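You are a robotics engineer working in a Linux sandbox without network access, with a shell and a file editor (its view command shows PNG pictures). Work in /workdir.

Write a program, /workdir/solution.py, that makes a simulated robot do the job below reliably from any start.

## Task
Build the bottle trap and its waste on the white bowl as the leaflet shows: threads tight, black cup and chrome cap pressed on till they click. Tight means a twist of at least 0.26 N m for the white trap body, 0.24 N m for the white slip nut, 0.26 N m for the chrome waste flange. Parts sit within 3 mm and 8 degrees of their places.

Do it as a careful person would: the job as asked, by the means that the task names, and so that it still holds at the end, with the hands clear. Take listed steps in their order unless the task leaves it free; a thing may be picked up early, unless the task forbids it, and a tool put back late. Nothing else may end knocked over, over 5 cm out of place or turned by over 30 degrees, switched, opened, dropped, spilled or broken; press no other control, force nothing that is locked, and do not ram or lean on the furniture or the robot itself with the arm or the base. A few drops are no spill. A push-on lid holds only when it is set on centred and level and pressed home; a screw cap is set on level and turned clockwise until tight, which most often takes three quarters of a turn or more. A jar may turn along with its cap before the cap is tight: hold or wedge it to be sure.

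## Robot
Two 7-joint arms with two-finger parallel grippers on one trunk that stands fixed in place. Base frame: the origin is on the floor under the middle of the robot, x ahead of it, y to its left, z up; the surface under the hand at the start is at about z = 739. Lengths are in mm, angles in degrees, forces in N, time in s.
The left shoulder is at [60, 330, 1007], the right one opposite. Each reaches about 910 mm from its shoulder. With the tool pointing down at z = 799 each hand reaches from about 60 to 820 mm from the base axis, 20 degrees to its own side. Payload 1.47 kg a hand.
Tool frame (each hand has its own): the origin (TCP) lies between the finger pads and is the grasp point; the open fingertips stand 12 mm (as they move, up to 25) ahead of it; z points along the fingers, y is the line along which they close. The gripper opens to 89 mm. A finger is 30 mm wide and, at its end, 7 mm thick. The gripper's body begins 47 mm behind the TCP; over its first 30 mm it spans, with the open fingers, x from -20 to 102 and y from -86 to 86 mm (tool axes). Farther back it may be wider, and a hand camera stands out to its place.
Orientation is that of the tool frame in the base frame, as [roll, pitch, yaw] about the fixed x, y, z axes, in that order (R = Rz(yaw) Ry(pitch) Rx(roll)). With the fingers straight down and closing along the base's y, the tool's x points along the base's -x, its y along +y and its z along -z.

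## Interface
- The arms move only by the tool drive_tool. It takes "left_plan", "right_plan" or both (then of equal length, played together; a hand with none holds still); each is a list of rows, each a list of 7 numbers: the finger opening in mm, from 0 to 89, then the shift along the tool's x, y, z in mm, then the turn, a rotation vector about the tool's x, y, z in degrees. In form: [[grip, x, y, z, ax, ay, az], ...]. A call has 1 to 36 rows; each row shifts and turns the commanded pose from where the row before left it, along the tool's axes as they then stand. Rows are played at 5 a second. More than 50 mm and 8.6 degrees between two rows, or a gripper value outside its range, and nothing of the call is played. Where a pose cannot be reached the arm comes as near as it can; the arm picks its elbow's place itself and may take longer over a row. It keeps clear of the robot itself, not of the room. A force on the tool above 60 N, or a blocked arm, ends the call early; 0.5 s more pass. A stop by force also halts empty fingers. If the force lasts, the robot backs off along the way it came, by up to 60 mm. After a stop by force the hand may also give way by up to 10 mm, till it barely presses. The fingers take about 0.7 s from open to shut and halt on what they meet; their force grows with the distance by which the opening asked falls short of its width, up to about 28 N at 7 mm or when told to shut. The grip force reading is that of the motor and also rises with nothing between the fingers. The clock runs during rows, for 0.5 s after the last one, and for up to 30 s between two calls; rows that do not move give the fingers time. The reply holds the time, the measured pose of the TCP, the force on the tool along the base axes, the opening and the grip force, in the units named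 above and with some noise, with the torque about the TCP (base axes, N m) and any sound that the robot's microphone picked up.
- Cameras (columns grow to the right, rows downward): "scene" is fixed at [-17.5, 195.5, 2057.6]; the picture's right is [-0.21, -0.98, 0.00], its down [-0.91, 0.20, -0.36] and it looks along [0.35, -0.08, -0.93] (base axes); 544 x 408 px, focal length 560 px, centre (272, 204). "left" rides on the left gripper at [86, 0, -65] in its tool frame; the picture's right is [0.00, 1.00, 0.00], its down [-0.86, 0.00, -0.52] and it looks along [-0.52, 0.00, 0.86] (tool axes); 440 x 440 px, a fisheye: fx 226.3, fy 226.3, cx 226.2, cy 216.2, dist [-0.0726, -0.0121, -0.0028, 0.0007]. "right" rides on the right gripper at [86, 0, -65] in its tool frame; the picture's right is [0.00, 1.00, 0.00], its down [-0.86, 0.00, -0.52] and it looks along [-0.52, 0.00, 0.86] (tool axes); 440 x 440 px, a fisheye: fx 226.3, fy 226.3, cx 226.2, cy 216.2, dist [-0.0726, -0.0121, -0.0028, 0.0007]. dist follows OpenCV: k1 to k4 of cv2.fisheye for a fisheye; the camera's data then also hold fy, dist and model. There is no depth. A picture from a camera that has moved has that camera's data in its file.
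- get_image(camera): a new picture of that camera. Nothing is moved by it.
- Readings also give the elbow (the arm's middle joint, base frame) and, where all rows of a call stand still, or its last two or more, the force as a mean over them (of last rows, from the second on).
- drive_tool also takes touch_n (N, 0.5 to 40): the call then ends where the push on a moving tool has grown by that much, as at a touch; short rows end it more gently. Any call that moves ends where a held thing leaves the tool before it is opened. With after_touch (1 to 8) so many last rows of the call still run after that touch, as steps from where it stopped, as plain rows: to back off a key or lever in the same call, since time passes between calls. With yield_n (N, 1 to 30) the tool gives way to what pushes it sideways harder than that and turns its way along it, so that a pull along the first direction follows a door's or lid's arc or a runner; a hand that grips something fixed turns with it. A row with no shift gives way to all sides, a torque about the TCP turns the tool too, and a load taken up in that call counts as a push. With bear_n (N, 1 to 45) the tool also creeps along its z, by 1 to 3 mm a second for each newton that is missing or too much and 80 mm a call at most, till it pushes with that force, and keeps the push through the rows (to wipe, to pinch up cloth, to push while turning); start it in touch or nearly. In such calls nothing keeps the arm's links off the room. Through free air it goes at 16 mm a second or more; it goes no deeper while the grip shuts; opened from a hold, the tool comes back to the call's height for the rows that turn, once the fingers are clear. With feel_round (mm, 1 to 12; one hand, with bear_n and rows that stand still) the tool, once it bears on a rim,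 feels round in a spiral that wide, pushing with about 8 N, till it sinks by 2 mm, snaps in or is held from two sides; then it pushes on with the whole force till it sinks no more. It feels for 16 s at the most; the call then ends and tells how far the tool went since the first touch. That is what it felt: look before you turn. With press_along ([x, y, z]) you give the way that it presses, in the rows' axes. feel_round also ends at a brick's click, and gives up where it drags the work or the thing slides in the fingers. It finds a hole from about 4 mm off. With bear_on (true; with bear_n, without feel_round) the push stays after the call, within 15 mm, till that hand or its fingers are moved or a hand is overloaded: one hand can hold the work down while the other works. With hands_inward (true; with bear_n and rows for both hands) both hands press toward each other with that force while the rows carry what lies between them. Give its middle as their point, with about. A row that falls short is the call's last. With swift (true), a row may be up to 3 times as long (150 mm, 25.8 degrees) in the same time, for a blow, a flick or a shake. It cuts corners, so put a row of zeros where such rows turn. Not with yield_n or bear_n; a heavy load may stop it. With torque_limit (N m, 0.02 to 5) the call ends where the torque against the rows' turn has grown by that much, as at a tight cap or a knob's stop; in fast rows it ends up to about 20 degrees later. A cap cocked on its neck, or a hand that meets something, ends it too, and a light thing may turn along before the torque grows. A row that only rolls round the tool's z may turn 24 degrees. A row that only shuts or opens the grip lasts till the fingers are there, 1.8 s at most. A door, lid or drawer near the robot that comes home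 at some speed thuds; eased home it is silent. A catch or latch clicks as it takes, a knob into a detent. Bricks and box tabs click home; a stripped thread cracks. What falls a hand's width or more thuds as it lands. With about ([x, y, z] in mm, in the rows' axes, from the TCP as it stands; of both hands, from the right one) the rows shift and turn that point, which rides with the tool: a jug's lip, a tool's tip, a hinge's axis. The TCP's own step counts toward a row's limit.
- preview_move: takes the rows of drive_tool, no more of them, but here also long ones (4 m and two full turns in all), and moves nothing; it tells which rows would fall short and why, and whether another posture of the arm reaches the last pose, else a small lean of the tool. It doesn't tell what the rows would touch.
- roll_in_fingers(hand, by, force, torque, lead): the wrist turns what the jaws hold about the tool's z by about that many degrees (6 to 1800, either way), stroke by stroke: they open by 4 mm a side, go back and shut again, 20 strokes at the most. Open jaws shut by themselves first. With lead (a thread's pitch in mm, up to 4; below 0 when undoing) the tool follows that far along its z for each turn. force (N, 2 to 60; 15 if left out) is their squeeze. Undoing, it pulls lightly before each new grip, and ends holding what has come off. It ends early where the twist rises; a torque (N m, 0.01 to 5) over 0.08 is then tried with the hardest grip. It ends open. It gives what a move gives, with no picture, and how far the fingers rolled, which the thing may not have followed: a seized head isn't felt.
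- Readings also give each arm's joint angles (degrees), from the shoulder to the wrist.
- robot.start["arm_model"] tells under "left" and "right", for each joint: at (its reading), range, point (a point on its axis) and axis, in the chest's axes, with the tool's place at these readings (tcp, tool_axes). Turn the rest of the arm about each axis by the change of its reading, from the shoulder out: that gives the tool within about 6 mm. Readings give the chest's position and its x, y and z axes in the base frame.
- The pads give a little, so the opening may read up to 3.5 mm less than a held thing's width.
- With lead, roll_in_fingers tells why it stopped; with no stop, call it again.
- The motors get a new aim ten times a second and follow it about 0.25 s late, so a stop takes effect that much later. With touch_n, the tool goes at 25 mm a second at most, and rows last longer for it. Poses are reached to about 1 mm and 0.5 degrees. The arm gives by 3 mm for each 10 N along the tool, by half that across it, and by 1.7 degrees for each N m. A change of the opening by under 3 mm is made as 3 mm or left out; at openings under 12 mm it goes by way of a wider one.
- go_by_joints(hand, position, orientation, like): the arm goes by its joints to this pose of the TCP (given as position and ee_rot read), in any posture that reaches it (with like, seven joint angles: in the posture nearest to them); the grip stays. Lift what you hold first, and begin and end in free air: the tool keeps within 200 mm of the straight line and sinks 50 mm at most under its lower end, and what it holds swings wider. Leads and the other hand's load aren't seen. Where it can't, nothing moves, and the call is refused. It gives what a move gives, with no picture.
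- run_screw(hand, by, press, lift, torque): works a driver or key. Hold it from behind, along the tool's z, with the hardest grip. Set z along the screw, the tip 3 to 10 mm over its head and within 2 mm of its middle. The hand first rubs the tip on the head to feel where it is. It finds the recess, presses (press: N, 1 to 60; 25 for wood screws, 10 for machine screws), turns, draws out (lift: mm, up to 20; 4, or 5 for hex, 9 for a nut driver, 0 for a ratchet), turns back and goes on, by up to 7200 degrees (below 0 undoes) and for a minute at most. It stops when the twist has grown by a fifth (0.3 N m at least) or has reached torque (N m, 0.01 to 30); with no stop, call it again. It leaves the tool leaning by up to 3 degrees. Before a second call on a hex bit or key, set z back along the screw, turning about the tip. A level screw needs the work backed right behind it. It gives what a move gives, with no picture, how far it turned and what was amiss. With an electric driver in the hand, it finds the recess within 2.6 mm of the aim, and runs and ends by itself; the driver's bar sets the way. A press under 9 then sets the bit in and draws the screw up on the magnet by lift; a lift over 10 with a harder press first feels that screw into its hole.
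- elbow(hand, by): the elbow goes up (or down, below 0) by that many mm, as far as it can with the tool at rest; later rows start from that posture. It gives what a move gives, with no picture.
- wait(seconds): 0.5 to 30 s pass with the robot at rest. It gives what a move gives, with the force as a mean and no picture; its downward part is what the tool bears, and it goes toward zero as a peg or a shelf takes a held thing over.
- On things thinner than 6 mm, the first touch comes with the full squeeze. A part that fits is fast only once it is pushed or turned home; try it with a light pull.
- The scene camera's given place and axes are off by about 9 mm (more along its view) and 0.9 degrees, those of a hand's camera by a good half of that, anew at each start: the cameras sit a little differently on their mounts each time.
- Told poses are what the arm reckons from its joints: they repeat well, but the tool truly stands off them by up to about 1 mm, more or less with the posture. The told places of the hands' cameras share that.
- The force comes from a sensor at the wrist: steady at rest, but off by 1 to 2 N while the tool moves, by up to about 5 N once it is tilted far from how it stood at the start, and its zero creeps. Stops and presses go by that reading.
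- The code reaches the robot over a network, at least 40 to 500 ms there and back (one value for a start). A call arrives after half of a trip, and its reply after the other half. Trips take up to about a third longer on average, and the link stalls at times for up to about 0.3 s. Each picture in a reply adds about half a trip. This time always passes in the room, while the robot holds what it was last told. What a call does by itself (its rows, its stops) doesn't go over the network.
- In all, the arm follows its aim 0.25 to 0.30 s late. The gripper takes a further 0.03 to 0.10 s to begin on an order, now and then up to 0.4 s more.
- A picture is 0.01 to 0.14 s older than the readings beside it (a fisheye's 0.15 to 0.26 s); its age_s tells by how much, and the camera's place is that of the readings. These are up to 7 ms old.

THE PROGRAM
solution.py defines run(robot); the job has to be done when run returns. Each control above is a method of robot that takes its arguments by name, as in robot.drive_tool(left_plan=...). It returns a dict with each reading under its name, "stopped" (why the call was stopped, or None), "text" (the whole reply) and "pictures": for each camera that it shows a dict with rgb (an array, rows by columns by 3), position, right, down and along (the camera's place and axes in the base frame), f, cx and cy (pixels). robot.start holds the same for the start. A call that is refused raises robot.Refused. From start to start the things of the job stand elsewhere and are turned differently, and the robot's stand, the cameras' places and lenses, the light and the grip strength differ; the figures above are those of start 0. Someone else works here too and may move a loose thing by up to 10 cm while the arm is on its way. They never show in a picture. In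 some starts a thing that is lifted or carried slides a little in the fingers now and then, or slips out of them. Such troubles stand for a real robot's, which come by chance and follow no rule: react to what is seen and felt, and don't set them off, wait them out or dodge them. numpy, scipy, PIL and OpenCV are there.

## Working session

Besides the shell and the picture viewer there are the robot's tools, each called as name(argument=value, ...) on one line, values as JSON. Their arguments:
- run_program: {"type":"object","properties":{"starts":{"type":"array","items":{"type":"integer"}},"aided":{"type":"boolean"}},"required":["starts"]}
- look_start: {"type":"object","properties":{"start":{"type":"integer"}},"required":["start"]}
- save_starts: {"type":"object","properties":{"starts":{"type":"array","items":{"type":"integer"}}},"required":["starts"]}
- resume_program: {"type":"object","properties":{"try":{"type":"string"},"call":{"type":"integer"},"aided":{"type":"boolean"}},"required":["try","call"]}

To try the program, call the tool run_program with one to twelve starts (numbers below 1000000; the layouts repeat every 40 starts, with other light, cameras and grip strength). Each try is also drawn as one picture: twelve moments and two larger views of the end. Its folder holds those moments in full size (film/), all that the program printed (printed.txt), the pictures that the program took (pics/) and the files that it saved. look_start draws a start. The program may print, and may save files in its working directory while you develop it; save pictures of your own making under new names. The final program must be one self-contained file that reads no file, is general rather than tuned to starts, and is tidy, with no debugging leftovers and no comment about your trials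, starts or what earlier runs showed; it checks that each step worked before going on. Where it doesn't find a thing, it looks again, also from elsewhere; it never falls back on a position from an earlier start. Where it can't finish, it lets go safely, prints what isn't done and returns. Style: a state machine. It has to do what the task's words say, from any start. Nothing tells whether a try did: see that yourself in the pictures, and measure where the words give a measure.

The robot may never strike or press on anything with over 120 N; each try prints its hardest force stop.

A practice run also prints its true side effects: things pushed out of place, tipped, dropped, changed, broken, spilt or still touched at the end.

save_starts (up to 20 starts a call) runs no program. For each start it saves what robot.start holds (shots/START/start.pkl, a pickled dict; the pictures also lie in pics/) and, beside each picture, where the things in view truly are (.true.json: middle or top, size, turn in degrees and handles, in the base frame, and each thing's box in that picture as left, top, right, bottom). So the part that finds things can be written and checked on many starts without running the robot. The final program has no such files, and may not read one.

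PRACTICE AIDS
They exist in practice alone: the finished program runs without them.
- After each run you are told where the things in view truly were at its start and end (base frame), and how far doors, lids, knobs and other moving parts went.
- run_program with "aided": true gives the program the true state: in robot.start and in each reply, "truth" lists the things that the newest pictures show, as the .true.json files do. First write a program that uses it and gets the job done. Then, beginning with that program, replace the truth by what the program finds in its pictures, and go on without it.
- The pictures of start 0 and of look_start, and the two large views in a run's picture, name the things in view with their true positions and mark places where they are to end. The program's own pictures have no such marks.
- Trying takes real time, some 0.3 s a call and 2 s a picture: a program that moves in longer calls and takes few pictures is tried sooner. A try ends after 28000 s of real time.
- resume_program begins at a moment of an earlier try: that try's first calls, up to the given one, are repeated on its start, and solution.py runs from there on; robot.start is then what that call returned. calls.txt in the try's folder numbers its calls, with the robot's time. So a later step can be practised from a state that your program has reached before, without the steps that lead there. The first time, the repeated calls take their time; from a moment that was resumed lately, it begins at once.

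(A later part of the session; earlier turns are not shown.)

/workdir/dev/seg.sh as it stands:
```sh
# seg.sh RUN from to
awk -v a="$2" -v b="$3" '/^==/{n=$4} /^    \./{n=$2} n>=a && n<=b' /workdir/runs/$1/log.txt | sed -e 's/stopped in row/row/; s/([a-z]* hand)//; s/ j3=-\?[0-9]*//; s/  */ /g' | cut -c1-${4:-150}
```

```bash
cd /workdir; sh dev/seg.sh 038_start1008 320 330 130; sh dev/seg.sh 038_start1009 368 405 130 | grep -v "go<\|fit find"; sh dev/seg.sh 038_start1006 594 604 130;  for n in 688 718 755 774; do sh dev/seg.sh 038_start1035 $((n-5)) $((n-3)) 130; done
```

```text
 . 320 539s l go<approach 4 [496.4 106.6 954.2] F [-0.1 0.4 0.2] Tz 0.00 g 88.8 
 . 322 541s l press_home<press 1 [496.9 106.7 949.6] F [-0.4 0.9 -0.7] Tz 0.00 g 88.8 
 . 323 544s l press_home<press 25 [497.3 106.2 925.5] F [-0.5 0.2 0. ] Tz 0.00 g 88.8 row 14 : TOUCH
 . 324 546s l bear<press_home 4 [496.1 106.1 925.2] F [ 0.7 -1.4 15.9] Tz 0.01 g 88.8 
 . 325 547s l bear<press_home 2 [496.6 106. 923.8] F [ 0.4 -1.2 22.3] Tz 0.00 g 88.8 
 . 326 548s l bear<press_home 2 [496.6 106.1 922.4] F [ 0.5 -0.9 29.3] Tz 0.02 g 88.8 
 . 327 549s l bear<press_home 2 [496.5 106.2 920.9] F [-0.6 -1.1 35.7] Tz 0.00 g 88.8 
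 . 328 550s l bear<press_home 2 [496.4 106.5 914.1] F [ 2.6 -1.6 34.8] Tz 0.01 g 88.8 
 . 329 552s l bear<press_home 8 [496.4 107.5 913.3] F [ 0.1 0.4 -0.1] Tz 0.01 g 88.8 
 . 330 553s l back_out<press_home 3 [496.1 107.6 954.3] F [-0.4 0.5 -0.9] Tz 0.00 g 88.8 
 pressed pipe 14.6 clicks 0
PRESS: the grey inlet pipe stands 14.6 mm off its place
== recover pipe 330 553s real 979
== inspect pipe 330 553s real 979
 fit see_load washer 0.89 moved [-0. 0.6 -0. ] true [450.0, -88.0, 969.0] z207 yaw-179 t3 err [ 0. -0.2 0.4] t0.4 yaw30
 fit see_load washer 0.90 moved [-0.1 0.5 -0.6] true [450.0, -88.0, 969.0] z207 yaw-179 t3 err [-0. -0.1 -0.1] t0.6 yaw30
 fit see_load washer 0.55 moved [ 0. -2.3 -5.8] true [450.0, -88.0, 969.0] z207 yaw-179 t3 err [ 0.1 -3.9 -5.4] t10.8 yaw29
 support 0.73 [ 0. 0.5 -0. ] true [450.0, -88.0, 901.0] z98 yaw-137 t0 err [0.2 0.7 0.8] t0.0 yaw0
 . 371 720s r set_on<run 2 [450.1 -93.6 983. ] F [-1. -0.3 -0.3] Tz -0.11 g 19.7 
 . 372 722s r lower<set_on 4 [450.5 -93.9 976.8] F [-0.9 0.3 3.3] Tz -0.10 g 19.7 
 . 373 723s r set_grip<set_on 1 [451.3 -93.9 976.5] F [-0.5 -0.4 3.1] Tz -0.11 g 14.0 
 . 374 725s r bear<set_on 2 [451.3 -93.9 975.3] F [ 0.4 -0.2 10.3] Tz -0.09 g 14.0 
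 . 375 726s r bear<set_on 2 [451.1 -94. 976.5] F [-0.4 -0.1 2.6] Tz -0.12 g 14.0 
 . 376 727s r set_grip<let_go 1 [451.3 -93.6 977.2] F [-0.3 -0.2 3.9] Tz -0.13 g 0.0 
 . 377 729s r back_out<let_go 3 [ 449.7 -93.9 1012.3] F [-0.7 -0.3 -0.1] Tz -0.09 g 0.0 
== press washer 377 729s real 1262
 . 378 730s r set_grip<go 1 [ 449.7 -93.7 1012.1] F [-0.7 -0.3 0. ] Tz -0.08 g 35.9 
 . 381 736s r press_home<press 1 [ 450.5 -88.2 1004.1] F [-0.4 -0.2 -0.1] Tz -0.02 g 35.9 
 . 382 744s r press_home<press 36 [450.9 -87.4 927. ] F [-0.1 -0.2 0. ] Tz -0.01 g 35.9 
 . 383 746s r press_home<press 8 [451.1 -87.4 914.2] F [-0.6 -0.5 0.2] Tz -0.01 g 35.9 row 8 : TOUCH
 . 384 748s r bear<press_home 2 [450.8 -87.8 913.8] F [-0.3 -0.5 9.7] Tz -0.01 g 36.5 
 . 385 750s r bear<press_home 2 [450.9 -87.7 914.5] F [-0.4 -0.3 -0.3] Tz -0.01 g 35.9 row 2 : the force on the tool passed its li
PRESS: the right arm didn't get there: row 2 : the force on the tool passed its limit at 60 N (the readings are from after the sto
== recover washer 385 750s real 1291
 . 386 752s r back_out<recover 7 [ 450.2 -88. 1009.5] F [-0.2 -0.4 -0.3] Tz -0.01 g 35.9 
== inspect washer 386 752s real 1292
== press washer 392 760s real 1299
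 . 395 766s r press_home<press 1 [ 449.9 -88. 1004. ] F [-0.2 -0.3 0. ] Tz -0.02 g 35.9 
 . 396 774s r press_home<press 36 [450.5 -87.7 926.7] F [-0.2 -0.2 -0.1] Tz -0.02 g 35.9 
 . 397 776s r press_home<press 8 [450.5 -87.4 914.3] F [-0.4 -0.2 0.3] Tz -0.01 g 35.9 row 8 : the force on the tool passed its li
 . 398 778s r bear<press_home 2 [450.5 -87.6 914. ] F [-0.8 0.2 9.7] Tz -0.03 g 36.5 
 . 399 780s r bear<press_home 2 [450.1 -87.3 914.4] F [-5.9 -0.2 22.1] Tz -0.04 g 33.5 
 . 400 782s r bear<press_home 4 [450.9 -87.5 915.4] F [-0.2 -0.3 0.3] Tz -0.02 g 34.3 row 4 : the held thing left the tool
 . 401 783s r bear<press_home 1 [451.1 -87.4 914.6] F [-0.6 -0.2 0.2] Tz -0.02 g 34.3 
 . 402 785s r back_out<press_home 7 [ 450.8 -87.1 1009.2] F [-0.2 -0.1 -0.4] Tz -0.01 g 34.3 
 pressed washer 0.2 clicks 0
== check washer 402 785s real 1341
 . 594 1017s l set_grip<bear 1 [ 640. 30.3 1008.7] F [-0.1 -0.9 -0.5] Tz 0.01 g 57.6 
 . 595 1018s l bear<turn 2 [ 640.2 30.4 1008.7] F [-0.5 -0.9 3.5] Tz 0.01 g 57.6 
 . 596 1022s l turn<run_on 20 [ 640.8 32.7 1007.8] F [ 1.6 -1.3 4.5] Tz 0.05 g 57.6 
 . 597 1024s l bear<release 2 [ 640.9 32.6 1007.9] F [ 0.9 -1. 0.2] Tz 0.04 g 57.6 
 . 598 1024s l set_grip<release 1 [ 640.9 32.6 1007.8] F [-0.3 -0.5 -0.2] Tz 0.01 g 70.0 
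 . 599 1029s l go_round<turn 20 [ 639.4 30.4 1008.3] F [-0.1 -0.1 -0.5] Tz 0.01 g 70.0 
 twist -0.00 turned 160
 . 600 1031s l set_grip<bear 1 [ 638.5 30. 1016.2] F [0.4 0.3 0.6] Tz 0.02 g 0.0 row 1 : the held thing left the tool
 . 601 1032s l set_grip<bear 1 [ 639.2 30. 1009.3] F [-0.2 -1.6 0.9] Tz 0.01 g 0.0 
 . 602 1033s r set_grip<screw_held 1 [642.9 16.5 949.2] F [ 0. -1.5 -0.2] Tz -0.06 g 69.5 
 . 603 1034s l bear<release 1 [ 639.4 30.6 1008.8] F [-0.3 -0.3 -0.3] Tz 0.00 g 0.0 
 . 604 1035s l set_grip<release 1 [ 639.1 30.6 1008.6] F [-0.2 0. -0.4] Tz 0.01 g 70.0 
SCREW: the fingers have missed the chrome waste flange
== recover flange 604 1035s real 1876
 . 683 1213s l go_round<turn 16 [ 679.8 27. 1004.7] F [-0.1 0.7 0.3] Tz -0.06 g 70.0 
 twist -0.01 turned 128
 . 684 1215s l set_grip<bear 1 [ 676.2 26.6 1013.4] F [-1.4 1.3 2.5] Tz -0.06 g 0.0 row 1 : the held thing left the tool
 . 685 1216s l set_grip<bear 1 [ 680.6 27.7 1003.9] F [ 1.3 -0.1 1.3] Tz -0.05 g 0.0 
 . 713 1268s l set_grip<release 1 [ 683.6 34.2 1002.8] F [-0.3 0.9 -0.4] Tz -0.02 g 70.4 
 . 714 1272s l go_round<turn 16 [ 679.4 27. 1003.3] F [0. 0.7 0.1] Tz -0.05 g 70.4 
 twist -0.02 turned 384
 . 715 1274s l set_grip<bear 1 [ 678.3 26.3 1006.1] F [-1.6 0.3 3.4] Tz -0.04 g 53.2 
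 . 750 1343s l go_round<turn 16 [ 679.3 27. 1001.4] F [-0.1 1. -0.1] Tz -0.06 g 70.0 
 twist -0.00 turned 768
 . 751 1346s l set_grip<bear 1 [ 676.5 26.9 1009.9] F [ 0.3 -0.2 0.9] Tz -0.03 g 0.0 row 1 : the held thing left the tool
 . 752 1346s l set_grip<bear 1 [ 680. 27.9 1004.2] F [2.5 0.7 3.1] Tz -0.06 g 0.0 
 . 769 1378s l reach_in<descend 8 [ 679.2 26.9 1000.6] F [-0.1 0.5 0.2] Tz -0.05 g 70.4 
 twist -0.05 turned 768
 . 770 1380s l set_grip<bear 1 [ 677.1 27.1 1008.4] F [0.2 0.4 0.5] Tz -0.05 g 0.0 row 1 : the held thing left the tool
 . 771 1381s l set_grip<bear 1 [ 680. 26.9 1001.5] F [0.6 0.5 1.6] Tz -0.05 g 0.0 
```

```bash
cd /workdir/src; wc -l *.py; cat i_build.py
```

```text
   134 a_geom.py
    76 b_cam.py
   108 c_shape.py
   107 d_fit.py
   154 e_kit.py
   241 e_search.py
   270 f_arm.py
   280 g_plan.py
   117 h_wrench.py
   593 i_build.py
  2080 total
# ------------------------------------------------------- the state machine

HOVER = 16.0
MOST_SETBACKS = 8
MOST_ATTEMPTS = 14
PECKS = [radius * turn(Z * 360 * number / count)[:, 0]
         for radius, count in ((0, 2), (0.9, 5), (1.8, 9), (2.8, 12)) for number in range(count)]


class State(Enum):
    CALIBRATE = auto()
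    SURVEY = auto()
    CHOOSE = auto()
    LOCATE = auto()
    GRASP = auto()
    SET_DOWN = auto()
    SET_ON = auto()
    PRESS = auto()
    SCREW = auto()
    AIM_OUTLET = auto()
    CHECK = auto()
    INSPECT = auto()
    RECOVER = auto()
    FINISH = auto()


class Destination(NamedTuple):
    state: State         # that takes a part there
    places: list         # the part's poses to choose from
    way_out: np.ndarray  # the shift by which the hand leaves


class Builder:
    """Each state has a method of its name, which returns the next state or raises a Setback."""

    def __init__(self, robot):
        self.link, self.bench = Link(robot), Bench()
        self.pilot = Pilot(self.link, self.bench)
        self.bowl, _, self.body, _, _, self.nut, self.cup, *_ = self.bench.kit
        self.arm, self.part, self.views, self.destination = self.pilot.arms[0], self.bench.loose[0], [], None
        self.setbacks, self.attempts, self.surveys, self.is_on_stack = 0, 0, 0, False

    def run(self):
        state = State.CALIBRATE
        while state is not None:
            try:
                state = getattr(self, state.name.lower())()
            except Setback as setback:
                print(f"{state.name}: {setback}")
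                self.setbacks += 1
                self.pilot.variety = 0.5 * self.setbacks
                state = State.RECOVER if self.setbacks < MOST_SETBACKS else State.FINISH

    # Getting to know the work place

    def calibrate(self):
        """Finds the bowl, calibrates both arms on it, then finds the board and the leaflet."""
        self.bowl.pose, self.bench.level = None, TABLE + BOARD_THICKNESS
        for arm in self.pilot.arms:
            arm.calibration = Calibration()
            arm.swing_to(arm.home, arm.kinematics.solve(arm.home))
        views = [view for arm in self.pilot.arms for view in self.calibrate_arm(arm)]
        self.bench.board = pose(self.bowl.pose[:3, 3], find_board(views, self.bench.level)[:3, :3]) @ pose(-BOWL_ON_BOARD)
        self.bench.leaflet = find_leaflet(views, self.bench.board)
        self.bench.peg = apply(self.bench.board, PEG)
        return State.SURVEY

    def calibrate_arm(self, arm):
        """Looks at the bowl from all sides and touches its rim; returns two views of the whole table."""
        known, overviews, views, feet = self.bowl.pose, [], [], []
        for sideways in (300, 100, -100):
            place = [510 + 25 * (self.setbacks % 3), (sideways - 50 * (self.setbacks % 2)) * arm.side, TABLE + 310]
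            tool = pose(place, turn(Z * 180) @ DOWN @ turn(Y * 31))
            arm.swing_to(tool, arm.kinematics.solve(tool))
            arm.set_grip(0)
            overviews.append(arm.look())
        arm.calibration.white = np.percentile(overviews[-1].rgb, 85, axis=(0, 1))
        foot = apply(find_board(overviews, self.bench.level), BOWL_ON_BOARD) if known is None else known[:3, 3]
        for distance in (130, 80, 80, 80, 80):
            self.bowl.pose, self.bench.level = pose(foot), foot[2]
            views.append(self.pilot.look_at(arm, foot + Z * self.bowl.shape.height, distance, views[-2:]))
            arm.calibration.mount = np.eye(4)
            feet.append(find_bowl(self.bowl, views[-1], foot))
            if feet[-1] is None:
                raise Setback("the bowl isn't to be seen")
            foot = guess_mount(views, feet)
        _, foot = fit_mount(self.bowl, views + overviews, foot, 9)
        self.bowl.pose, self.bench.level = pose(foot), foot[2]
        error = Z * self.press_home(self.bowl, [arm], 22)
        arm.calibration.mount = shifted(arm.calibration.mount, error @ views[0].told[:3, :3])
        score, foot = fit_mount(self.bowl, views + overviews, foot + error, 0)
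        if score < 0.72 - 0.05 * self.setbacks or (known is not None and norm(foot - known[:3, 3]) > 8):
            raise Setback(f"the {arm.name} camera's views of the bowl don't agree")
        self.bowl.pose = pose(foot) if known is None else known
        self.bench.level = self.bowl.pose[2, 3]
        arm.calibration.offset = self.bowl.pose[:3, 3] - foot
        arm.settle()
        self.pilot.park(arm)
        return overviews[:2]

    def survey(self):
        """Looks over the board for all loose parts; when that is repeated, also farther round it."""
        length, width = BOARD_HALF
        places = [(0.2, -0.5), (0.2, 0.5), (0.62, 0.5), (0.62, -0.5), (1.05, -0.5), (1.05, 0.5)]
        if self.surveys:
            places += [(1.5, 0.7), (1.5, -0.7), (0.9, -1.2), (0.3, -1.2), (0.9, 1.3), (1.4, 1.6), (1.9, 0)]
        views = []
        for arm in (self.arm, self.arm.mate):
            eyes = [(-arm.side * x * length, y * width, 240 + 20 * (self.surveys % 3)) for x, y in places]
            views += self.pilot.look_down(arm, apply(self.bench.board, eyes))
        reach = np.array([width + 110, length + 150]) + 250 * bool(self.surveys)
        taken = self.bench.sites([self.bowl])
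        for part, where in find_parts(self.bench.loose, views, self.bench.board[:3, 3], reach, taken).items():
            part.pose = where
        self.surveys += 1
        missing = [part for part in self.bench.loose if part.pose is None]
        self.is_on_stack = self.part in missing
        if missing and (self.surveys == 1 or self.is_on_stack):
            raise Setback(f"the {missing[0].name} isn't to be seen")
        return State.CHOOSE

    def choose(self):
        """Takes the leaflet's next part, or first one that stands where the body's outlet will sweep."""
        if not self.bench.loose:
            return State.FINISH
        self.part, self.is_on_stack = self.bench.loose[0], False
        if self.part.pose is None:
            return State.SURVEY
        if self.part is self.body:
            self.part = next(filter(self.is_in_the_way, self.bench.loose[1:]), self.body)
        return State.LOCATE

    def is_in_the_way(self, part):
        if part.pose is None:
            return False
        skin = part.skin - self.bowl.pose[:3, 3]
        return np.any((skin[:, 2] > 52) & (norm(skin[:, :2]) < 68))

    # Fetching a part

    def look_round(self, point, distance):
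        views = [self.pilot.look_at(self.arm, point, distance)]
        return views + [self.pilot.look_at(self.arm, point, distance, views)]

    def locate(self):
        """Looks at the part from close by; if it has gone, searches round there."""
        part, level = self.part, self.bench.level
        plan = self.plan_grasp()
        self.arm = plan[1] if plan else self.pilot.nearer(part.middle)
        self.views = self.look_round(part.middle, 65 + part.shape.extent)
        score, where = refine(part, self.views, part.pose, level)
        if score > CERTAIN and self.is_at(part, where, self.views[-1]):
            part.pose = where
            return State.GRASP
        taken = self.bench.sites(other for other in self.bench.kit if other is not part)
        for views in (self.views, self.views[-1:]):
            found = find_parts([part], views, np.array([*part.middle[:2], level]), (130, 130), taken)
            if found and self.is_at(part, found[part], self.views[-1]):
                moved = apart(found[part], part.pose)[0] > 25 or len(views) == 1
                part.pose = found[part]
                if moved:
                    raise Setback(f"the {part.name} has moved")
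                return State.GRASP
        part.pose = None
        raise Setback(f"the {part.name} has gone")

    @staticmethod
    def is_at(part, where, view):
        score, seen = rated_fit(part, [view], where, (1.5, 1.5, 0, 0, 0, 0), 3)
        return score > POSSIBLE and apart(seen, where)[0] < 3

    def destinations(self):
        """Where the part may go next, the best first."""
        part = self.part
        if part is self.bench.loose[0]:
            yield Destination(State.SET_ON, [self.bench.on_stack(part.rest, yaw) for yaw in AZIMUTHS],
                              Z * max(part.entry + HOVER - part.rest, 35))
        yield from self.resting_places(part.pose)

    def resting_places(self, origin):
        """Free places on the board for the part to stand at and, if it is lying, to lie at."""
        part = self.part
        spots = self.bench.free_spots(part, origin[:3, 3])
        lying = next(tilt for tilt in (*part.tilts, 90) if tilt > 40)
        for tilts in [[0], [lying, -lying]][:1 + (tilt_of(origin) > 40)]:
            attitudes = [part.shape.resting(tilt) for tilt in tilts]
            yield Destination(State.SET_DOWN, [pose(spot, turn(Z * yaw)) @ attitude for spot in spots
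                                               for yaw in AZIMUTHS[::2] for attitude in attitudes], Z * STAND_OFF)

    def way_up(self):
        if self.is_on_stack:
            return Z * max(STAND_OFF, self.bench.level + self.part.entry + HOVER - self.part.pose[2, 3])
        return STAND_OFF * (self.part.pose[:3, 2] if tilt_of(self.part.pose) < 30 else Z)

    def plan_grasp(self):
        """A grasp that suits both where the part lies and where it goes: that destination, the arm and its load."""
        part, work = self.part, [self.part, *self.bench.stack]
        for destination in self.destinations():
            state, places, way_out = destination
            least, plan = np.inf, None
            ways = [(hold, lean) for hold in part.holds for lean in hold.leans]
            for (rank, (hold, lean)), arm in itertools.product(enumerate(ways), self.pilot.arms):
                penalty = 0.3 * rank * part.pose[2, 2] ** 2 + 0.4 * (arm is not self.arm)
                tools = [tool for tool in (part.pose @ hold.tool(azimuth, lean) for azimuth in AZIMUTHS)
                         if penalty < least and tool[2, 2] < -0.3 and abs(tool[2, 1]) < 0.45]
                gaps = hold.clear, hold.width
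                cost, tool = self.pilot.best(Room(self.bench, arm, gaps, work if self.is_on_stack else [part]),
                                             tools, self.way_up())
                if penalty + cost < least:
                    room = Room(self.bench, arm, gaps, work if state is State.SET_ON else (), [part])
                    in_tool = inverse(tool) @ part.pose
                    grasp = hold.tool(90, lean) if part.shape.is_round else inverse(in_tool)
                    cost += penalty + self.pilot.best(room, places @ grasp, way_out)[0]
                    if cost < least:
                        least, plan = cost, (destination, arm, Load(part, hold, part.pose, grasp, in_tool))
            if plan:
                return plan
        return None

    def grasp(self):
        """Makes sure that the part is still there, takes it and lifts it."""
        self.count_attempt()
        plan = self.plan_grasp()
        if plan is None:
            self.part.pose = None
            raise Setback(f"there is no way to take the {self.part.name}")
        self.destination, arm, load = plan
        self.arm, part, hold, way_up = arm, self.part, load.hold, self.way_up()
        self.pilot.approach(arm, part.pose @ inverse(load.in_tool), way_up, max(hold.clear, 40))
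        view = arm.look()
        if not self.is_on_stack:
            if not self.is_at(part, part.pose, view):
                raise Setback(f"the {part.name} has moved")
            where = refine(part, [*self.views, view], part.pose, self.bench.level)[1]
            part.pose = pose(where[:3, 3], swing(part.pose[:3, 2], where[:3, 2]) @ part.pose[:3, :3])
        arm.set_grip(hold.clear)
        arm.reach_in(part.pose @ inverse(load.in_tool))
        arm.set_grip(hold.grip)
        load.in_tool = inverse(arm.tool) @ part.pose
        load.in_tool[1, 3] -= apply(load.in_tool, Z * hold.height)[1]
        if not arm.has(hold):
            arm.set_grip(hold.clear)
            raise Setback(f"the fingers have missed the {part.name}")
        arm.load, part.pose, self.is_on_stack, self.link.clicks = load, None, False, 0
        arm.back_out()
        self.see_load(arm.look())
        return self.destination.state

    def see_load(self, view):
        """Measures how the part sits in the fingers."""
        arm, part, load = self.arm, self.part, self.arm.load
        if not arm.has(load.hold):
            arm.load = None
            raise Setback(f"the {part.name} has slipped out")
        guess, closing = arm.tool @ load.in_tool, arm.tool[:3, 1]
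        across = unit(np.cross(closing, Z))
        axes = np.column_stack([across, closing, np.cross(across, closing)])
        score, where = rated_fit(part, [view], guess, (1, 0.3, 0.4, 0.3, 1.5, 0.3), 4, axes=axes)
        for reach in (7, 14):
            slid_score, slid = rated_fit(part, [view], guess, (6, 0.5, 6, 1, 10, 1), reach, axes=axes)
            if slid_score > score + 0.08:
                score, where = slid_score, slid
        if score < LIKELY - 0.03 * self.setbacks:
            load.slack = part.shape.extent
            raise Setback(f"the {part.name} isn't seen in the fingers")
        load.in_tool = inverse(arm.tool) @ where

    def carry(self, destinations, lift):
        """Takes the load to above the first destination that it can reach; returns the tool's pose down there."""
        arm, load = self.arm, self.arm.load
        for state, places, way_out in destinations:
            room = Room(self.bench, arm, (load.hold.clear, load.hold.width), self.bench.stack * (state is State.SET_ON))
            cost, tool = self.pilot.best(room, places @ load.grasp, way_out)
            if cost < np.inf:
                self.pilot.approach(arm, tool, Z * lift)
                arm.retreat = tool[:3, 3] + way_out, Z
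                return tool
        raise Setback(f"there is no way to put down the {self.part.name}")

    def let_go(self):
        arm, load = self.arm, self.arm.load
        self.part.pose, arm.load = arm.tool @ load.in_tool, None
        arm.set_grip(load.hold.clear)
        arm.back_out()

    def set_down(self):
        """Puts the part on a free spot of the board, or else back, to take it anew from there."""
        arm, load = self.arm, self.arm.load
        back = Destination(State.SET_DOWN, [load.origin], Z * STAND_OFF)
        destinations = [*self.resting_places(load.origin)][::-1 if load.slack else 1] + [back]
        place = self.carry(destinations, STAND_OFF + load.slack) @ inverse(load.grasp)
        held = arm.aim @ load.in_tool
        tool = pose(place[:3, 3], swing(held[:3, 2], place[:3, 2]) @ held[:3, :3]) @ inverse(load.in_tool)
        arm.move(shifted(tool, Z * (22 + load.slack)), 14)
        for _ in range(2):
            if not arm.feel(shifted(tool, -Z * 4)) or arm.tool[2, 3] < tool[2, 3] + 4 + load.slack:
                self.let_go()
                return State.CHOOSE
        load.slack += self.part.shape.extent / 2
        raise Setback(f"something is under the {self.part.name}")

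    # Building it in

    def set_on(self):
        """Lines the part up with the stack by sight, lowers it by touch and lets go."""
        arm, part, load, support = self.arm, self.part, self.arm.load, self.bench.highest
        self.carry([self.destination], part.entry + HOVER - part.rest)
        for _ in range(3):
            view = arm.look()
            self.see_load(view)
            held = arm.tool @ load.in_tool
            seen, score = fit_pose(support.shape, [view], support.pose, (0.7, 0.7, 0.3, 0, 0, 0), 4,
                                   [(part.shape, held), *self.hiders(support)])
            if score > LIKELY:
                support.pose[:2, 3] = seen[:2, 3]
            lined_up = pose(self.bench.on_stack(part.entry + HOVER)[:3, 3], upright(held))
            if max(apart(held, lined_up)) < 2.5:
                break
            arm.move(lined_up @ inverse(load.in_tool), 10)
        arm.move(shifted(lined_up, Z * (4 - HOVER)) @ inverse(load.in_tool), 6)
        self.lower()
        if part.press and part.home < part.rest:
            arm.set_grip(load.hold.grip - load.hold.ease)
            tool = arm.aim
            arm.bear(14, tool)
            arm.bear(0, tool)
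        self.is_on_stack, part.turned = True, 0.0
        self.let_go()
        return State.PRESS if part.press else State.SCREW

    def lower(self):
        """Lowers the load to its rest; where it catches, pecks round that place."""
        arm, part = self.arm, self.part
        centre, lowest, misses = arm.aim, np.inf, 0
        floor = self.bench.level + arm.aim[2, 3] - (arm.aim @ arm.load.in_tool)[2, 3]
        while misses < len(PECKS):
            x, y, _ = centre[:3, 3] + PECKS[misses]
            if misses > 1:
                arm.play([shifted(arm.aim, Z * 2), pose([x, y, arm.aim[2, 3] + 2], centre[:3, :3])])
            arm.feel(pose([x, y, floor + part.rest - 3], centre[:3, :3]), force=7 if misses else 4)
            height = arm.tool[2, 3] - floor
            if height < part.rest + (1.3 if misses < 6 else 3.0):
                return
            if height < lowest - 2.5:
                centre, lowest, misses = pose([x, y, 0], centre[:3, :3]), height, 0
            misses += 1
        raise Setback(f"the {part.name} doesn't go on")

    def hiders(self, part):
        return [(other.shape, other.pose) for other in self.bench.stack if other is not part]

    def press(self):
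        """Presses the part home."""
        part = self.part
        excess = self.press_home(part, self.pilot.arms, 5)
        if part.clicks and not self.link.clicks:
            raise Setback(f"the {part.name} hasn't clicked")
        if not -2.5 < excess < 2.0:
            raise Setback(f"the {part.name} stands {excess:.1f} mm off its place")
        return State.CHECK

    def press_home(self, part, arms, beyond):
        """Presses on a part, harder and harder till it is home; returns how far above that it stands."""
        hold, way_out = part.press, self.bench.way_over(part, part.press)
        tools = [self.bench.on_stack(part.home) @ hold.tool(azimuth, lean) for lean in hold.leans for azimuth in AZIMUTHS]
        plans = []
        for arm, rank in itertools.product(arms, range(len(hold.leans))):
            penalty = rank + (arm is not self.arm)
            if penalty < min(plans, key=first, default=[np.inf])[0]:
                room = Room(self.bench, arm, [hold.clear], self.bench.stack, [part])
                cost, tool = self.pilot.best(room, tools[rank * len(AZIMUTHS):][:len(AZIMUTHS)], way_out)
                plans.append((cost + penalty, arm, tool))
        cost, arm, tool = min(plans, key=first)
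        if cost == np.inf:
            raise Setback(f"there is no way to press on the {part.name}")
        self.arm = arm
        self.pilot.approach(arm, tool, way_out, hold.clear)
        arm.settle()
        arm.move(pose([*tool[:2, 3], arm.aim[2, 3] - 5], tool[:3, :3]))
        excess = np.inf
        for force in part.forces:
            was_home = excess < 1.2
            for _ in range(6):
                if arm.read("contact_force")[2] < 4 and not arm.feel(shifted(tool, -Z * beyond)):
                    raise Setback(f"the hand didn't meet the {part.name}")
                met = arm.bear(force, tool)
                excess = arm.tool[2, 3] + hold.give * met - tool[2, 3]
                if excess < -beyond:
                    raise Setback(f"the hand has slid off the {part.name}")
                if met > 0.6 * force:
                    break
            if self.link.clicks if part.clicks else was_home and excess < 1.2:
                break
        arm.bear(0, tool)
        arm.back_out()
        return excess

    def screw(self):
        """Screws the part tight."""
        wrench = Wrench(self.pilot, self.part)
        self.arm = wrench.arm
        try:
            is_tight = self.screw_body(wrench) if self.part is self.body else self.screw_held(wrench)
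        finally:
            wrench.release()
        if not is_tight:
            raise Setback(f"the {self.part.name} doesn't get tight")
        return State.CHECK

    def screw_body(self, wrench):
        """The bowl is pressed to the board, and at last wedged. The barrel, by the outlet, takes the final twist."""
        helper = wrench.arm.mate
        wedge = self.plan_wedge(wrench, helper)
        azimuth = wrench.middle + 12 + (0 if wedge is None else wrap(heading(-wedge[:3, 2]) - wrench.middle))
        wrench.descend()
        if not self.body.turned:
            wrench.turn(self.outlet_past(azimuth + 245 + THREAD_TURN) - 360, 26)
        wrench.run_on(22, 50)
        wrench.turn(max(self.outlet_past(azimuth + 188) - 10, 0))
        wrench.go_round(azimuth + wrap(self.outlet_past(azimuth + 198)))
        if wedge is None or self.setbacks % 3 == 2:
            wrench.change_hold(BODY_COLLAR)
            return wrench.nip(54, 40)
        wrench.change_hold(BODY_BARREL)
        wrench.bear(0)
        outward = unit(-wedge[:3, 2] * [1, 1, 0])
        self.pilot.approach(helper, wedge, -STAND_OFF * wedge[:3, 2], WEDGE_GAP, alone=False)
        helper.reach_in(shifted(wedge, 7 * outward))
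        try:
            if not helper.feel(shifted(wedge, -8 * outward)):
                raise Setback("the hand that wedges hasn't met the bowl")
            wrench.bear(12)
            helper.move(helper.loaded(helper.tool, 26, outward), 3)
            is_tight = wrench.nip(12, 32)
        finally:
            helper.move(shifted(wedge, 7 * outward), 5)
        self.pilot.park(helper)
        return is_tight

    def plan_wedge(self, wrench, helper):
        """The pose at which the other hand jams the bowl in its holder, if possible well off the turning arm."""
        posture = wrench.arm.kinematics.solve(wrench.seat @ BODY_BARREL.tool(wrench.middle, wrench.lean))
        room = Room(self.bench, helper, [WEDGE_GAP], gone=[self.body, *self.bench.stack],
                    obstacles=wrench.arm.kinematics.hull(wrench.arm.joints if posture is None else posture))
        for angles in (np.arange(72, 145, 8), np.arange(32, 72, 8)):
            sides = wrench.middle + wrench.arm.side * angles
            wedges = [self.bench.on_stack(0) @ wedge_pose(side, lean) for side in sides for lean in (42, 38)
                      if wrench.low + 23 < side < wrench.high - 11]
            if (wedge := self.pilot.best(room, wedges, back=STAND_OFF)[1]) is not None:
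                return wedge
        return None

    def screw_held(self, wrench):
        """The other hand holds against: the body's outlet for the nut, the cup for the flange."""
        helper = wrench.arm.mate
        if self.part is self.nut:
            hold, tools = OUTLET_HOLD, self.outlet_grasps(self.body.pose)
        else:
            hold, tools = CUP_HOLD, [self.cup.pose @ CUP_HOLD.tool(yaw, *CUP_HOLD.leans) for yaw in AZIMUTHS]
        room = Room(self.bench, helper, (hold.clear, hold.width), [self.part, *self.bench.stack])
        tool = self.pilot.choose("hold against", room, self.off_the_turning_arm(tools), back=STAND_OFF)
        self.pilot.approach(helper, tool, -STAND_OFF * tool[:3, 2], hold.clear, alone=False)
        try:
            helper.reach_in(tool)
            helper.set_grip(0)
            if not helper.has(hold):
                raise Setback("the hand that holds against has no grip")
            wrench.descend()
            wrench.run_on(6, 90)
            is_tight = wrench.nip(4, 90)
            wrench.release()
        finally:
            helper.set_grip(hold.clear)
        self.pilot.park(helper)
        return is_tight

    def off_the_turning_arm(self, tools):
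        """Those poses at which the hand that holds against comes from its own side of the stack."""
        arm = self.pilot.nearer(self.bowl.middle)
        ahead = heading(arm.outward(self.bowl.middle))
        return [tool for tool in tools if 85 < arm.side * (heading(tool[:3, 2]) - ahead) % 360 < 200]

    def outlet_grasps(self, body_pose):
        return self.off_the_turning_arm(body_pose @ OUTLET.frame @ OUTLET_HOLD.tool(180, lean)
                                        for lean in OUTLET_HOLD.leans)

    def outlet_past(self, direction):
        """How far the outlet has to turn clockwise to point in a direction."""
        return (heading(self.body.pose[:3, 0]) - direction) % 360

    def turn_due(self):
        """How far the outlet has to turn: to the hand that holds against the nut, and after that along the board."""
        if self.part is not self.body:
            angle = self.outlet_past(heading(self.bench.board[:3, 0]))
            return angle if abs(wrap(angle)) > 4 else 0
        helper = self.pilot.nearer(self.bowl.middle).mate
        room = Room(self.bench, helper, [OUTLET_HOLD.clear], gone=self.bench.kit[:self.bench.kit.index(self.cup)])
        tools = [tool for yaw in AZIMUTHS for tool in self.outlet_grasps(self.bench.on_stack(self.body.home, yaw))]
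        least, tool = self.pilot.best(room, tools, back=STAND_OFF)
        if self.pilot.best(room, self.outlet_grasps(self.body.pose), back=STAND_OFF)[0] <= least + 1.5:
            return 0
        return self.outlet_past(heading(-tool[:3, 2]))

    def aim_outlet(self):
        """Turns the whole stack, always clockwise so that no thread comes loose."""
        self.count_attempt()
        angle, wrench = self.turn_due(), Wrench(self.pilot, self.part)
        aimed = self.body.pose @ pose(rotation=turn(-Z * angle))
        try:
            wrench.descend()
            wrench.turn(angle)
        finally:
            wrench.release()
        self.body.pose = aimed
        return State.CHECK

    # Checking, and coping

    def find_on_stack(self, heights):
        """Looks for the part on the stack's axis, near some heights; returns how sure that is, and its pose."""
        part = self.part
        top = max(part.home + part.shape.height, self.bench.highest.home + self.bench.highest.shape.height)
        self.views = self.look_round(self.bench.on_stack(top)[:3, 3], 55)
        if part.twist and not self.see_outlet():
            return 0.0, part.pose
        yaw = heading(self.body.pose[:3, 0]) if part.twist else 0
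        return max((rated_fit(part, self.views, self.bench.on_stack(height, yaw), (1.5, 1.5, 3, 2, 2, 0),
                              hiders=self.hiders(part)) for height in heights), key=first)

    def see_outlet(self):
        """Tells if the body's outlet is seen on the stack, and notes its direction."""
        hiders = [*self.hiders(self.body), (Shape(self.body.shape.lathes[0]), self.bench.on_stack(self.body.home))]
        score, yaw = find_outlet(self.views, self.bench.on_stack(self.body.home), hiders)
        if score > LIKELY:
            self.body.pose = self.bench.on_stack(self.body.home, yaw)
        return score > LIKELY

    def check(self):
        """Sees that the part sits at its place, and notes where exactly that is."""
        part = self.part
        score, where = self.find_on_stack([part.home])
        if score < LIKELY or abs(where[2, 3] - self.bench.level - part.home) > 3 or tilt_of(where) > 8:
            raise Setback(f"the {part.name} isn't seen at its place")
        part.pose = pose([*apply(where, 2 * part.shape.middle)[:2], self.bench.level + part.home], upright(where))
        if part.twist and self.turn_due():
            return State.AIM_OUTLET
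        self.bench.stack.append(part)
        self.setbacks, self.attempts, self.surveys, self.pilot.variety, self.is_on_stack = 0, 0, 0, 0.0, False
        return State.CHOOSE

    def count_attempt(self):
        """Keeps the states from going round in a circle."""
        self.attempts += 1
        if self.attempts > MOST_ATTEMPTS:
            raise Setback(f"there is no progress with the {self.part.name}")

    def inspect(self):
        """Finds out what has become of a part that was left on the stack."""
        part = self.part
        score, where = self.find_on_stack(np.arange(part.home, part.entry + 6, 6))
        if score < LIKELY + 0.02 * self.setbacks:
            part.pose = None
            return State.CHOOSE
        part.pose = where
        is_seated = where[2, 3] - self.bench.level < part.rest + 3 and tilt_of(where) < 8
        if part.press:
            return State.PRESS if is_seated else State.GRASP
        return State.SCREW if part.turned or (is_seated and self.setbacks % 2 == 0) else State.GRASP

    def recover(self):
        """Draws the hands back and picks the state to go on with."""
        for arm in self.pilot.arms:
            arm.back_out()
        if self.bench.board is None:
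            return State.CALIBRATE
        if self.arm.load:
            return State.SET_DOWN
        return State.INSPECT if self.is_on_stack else State.CHOOSE

    def finish(self):
        """Puts down what is still held, takes the hands away and tells how far the job got."""
        steps = [self.set_down] * bool(self.arm.load) + [partial(self.pilot.park, arm) for arm in self.pilot.arms]
        for step in steps:
            try:
                step()
            except Setback as setback:
                print(f"FINISH: {setback}")
        missing = ", ".join(part.name for part in self.bench.loose)
        print(f"Not done, not built in: {missing}." if missing else "The bottle trap is built.")


def run(robot):
    Builder(robot).run()
```

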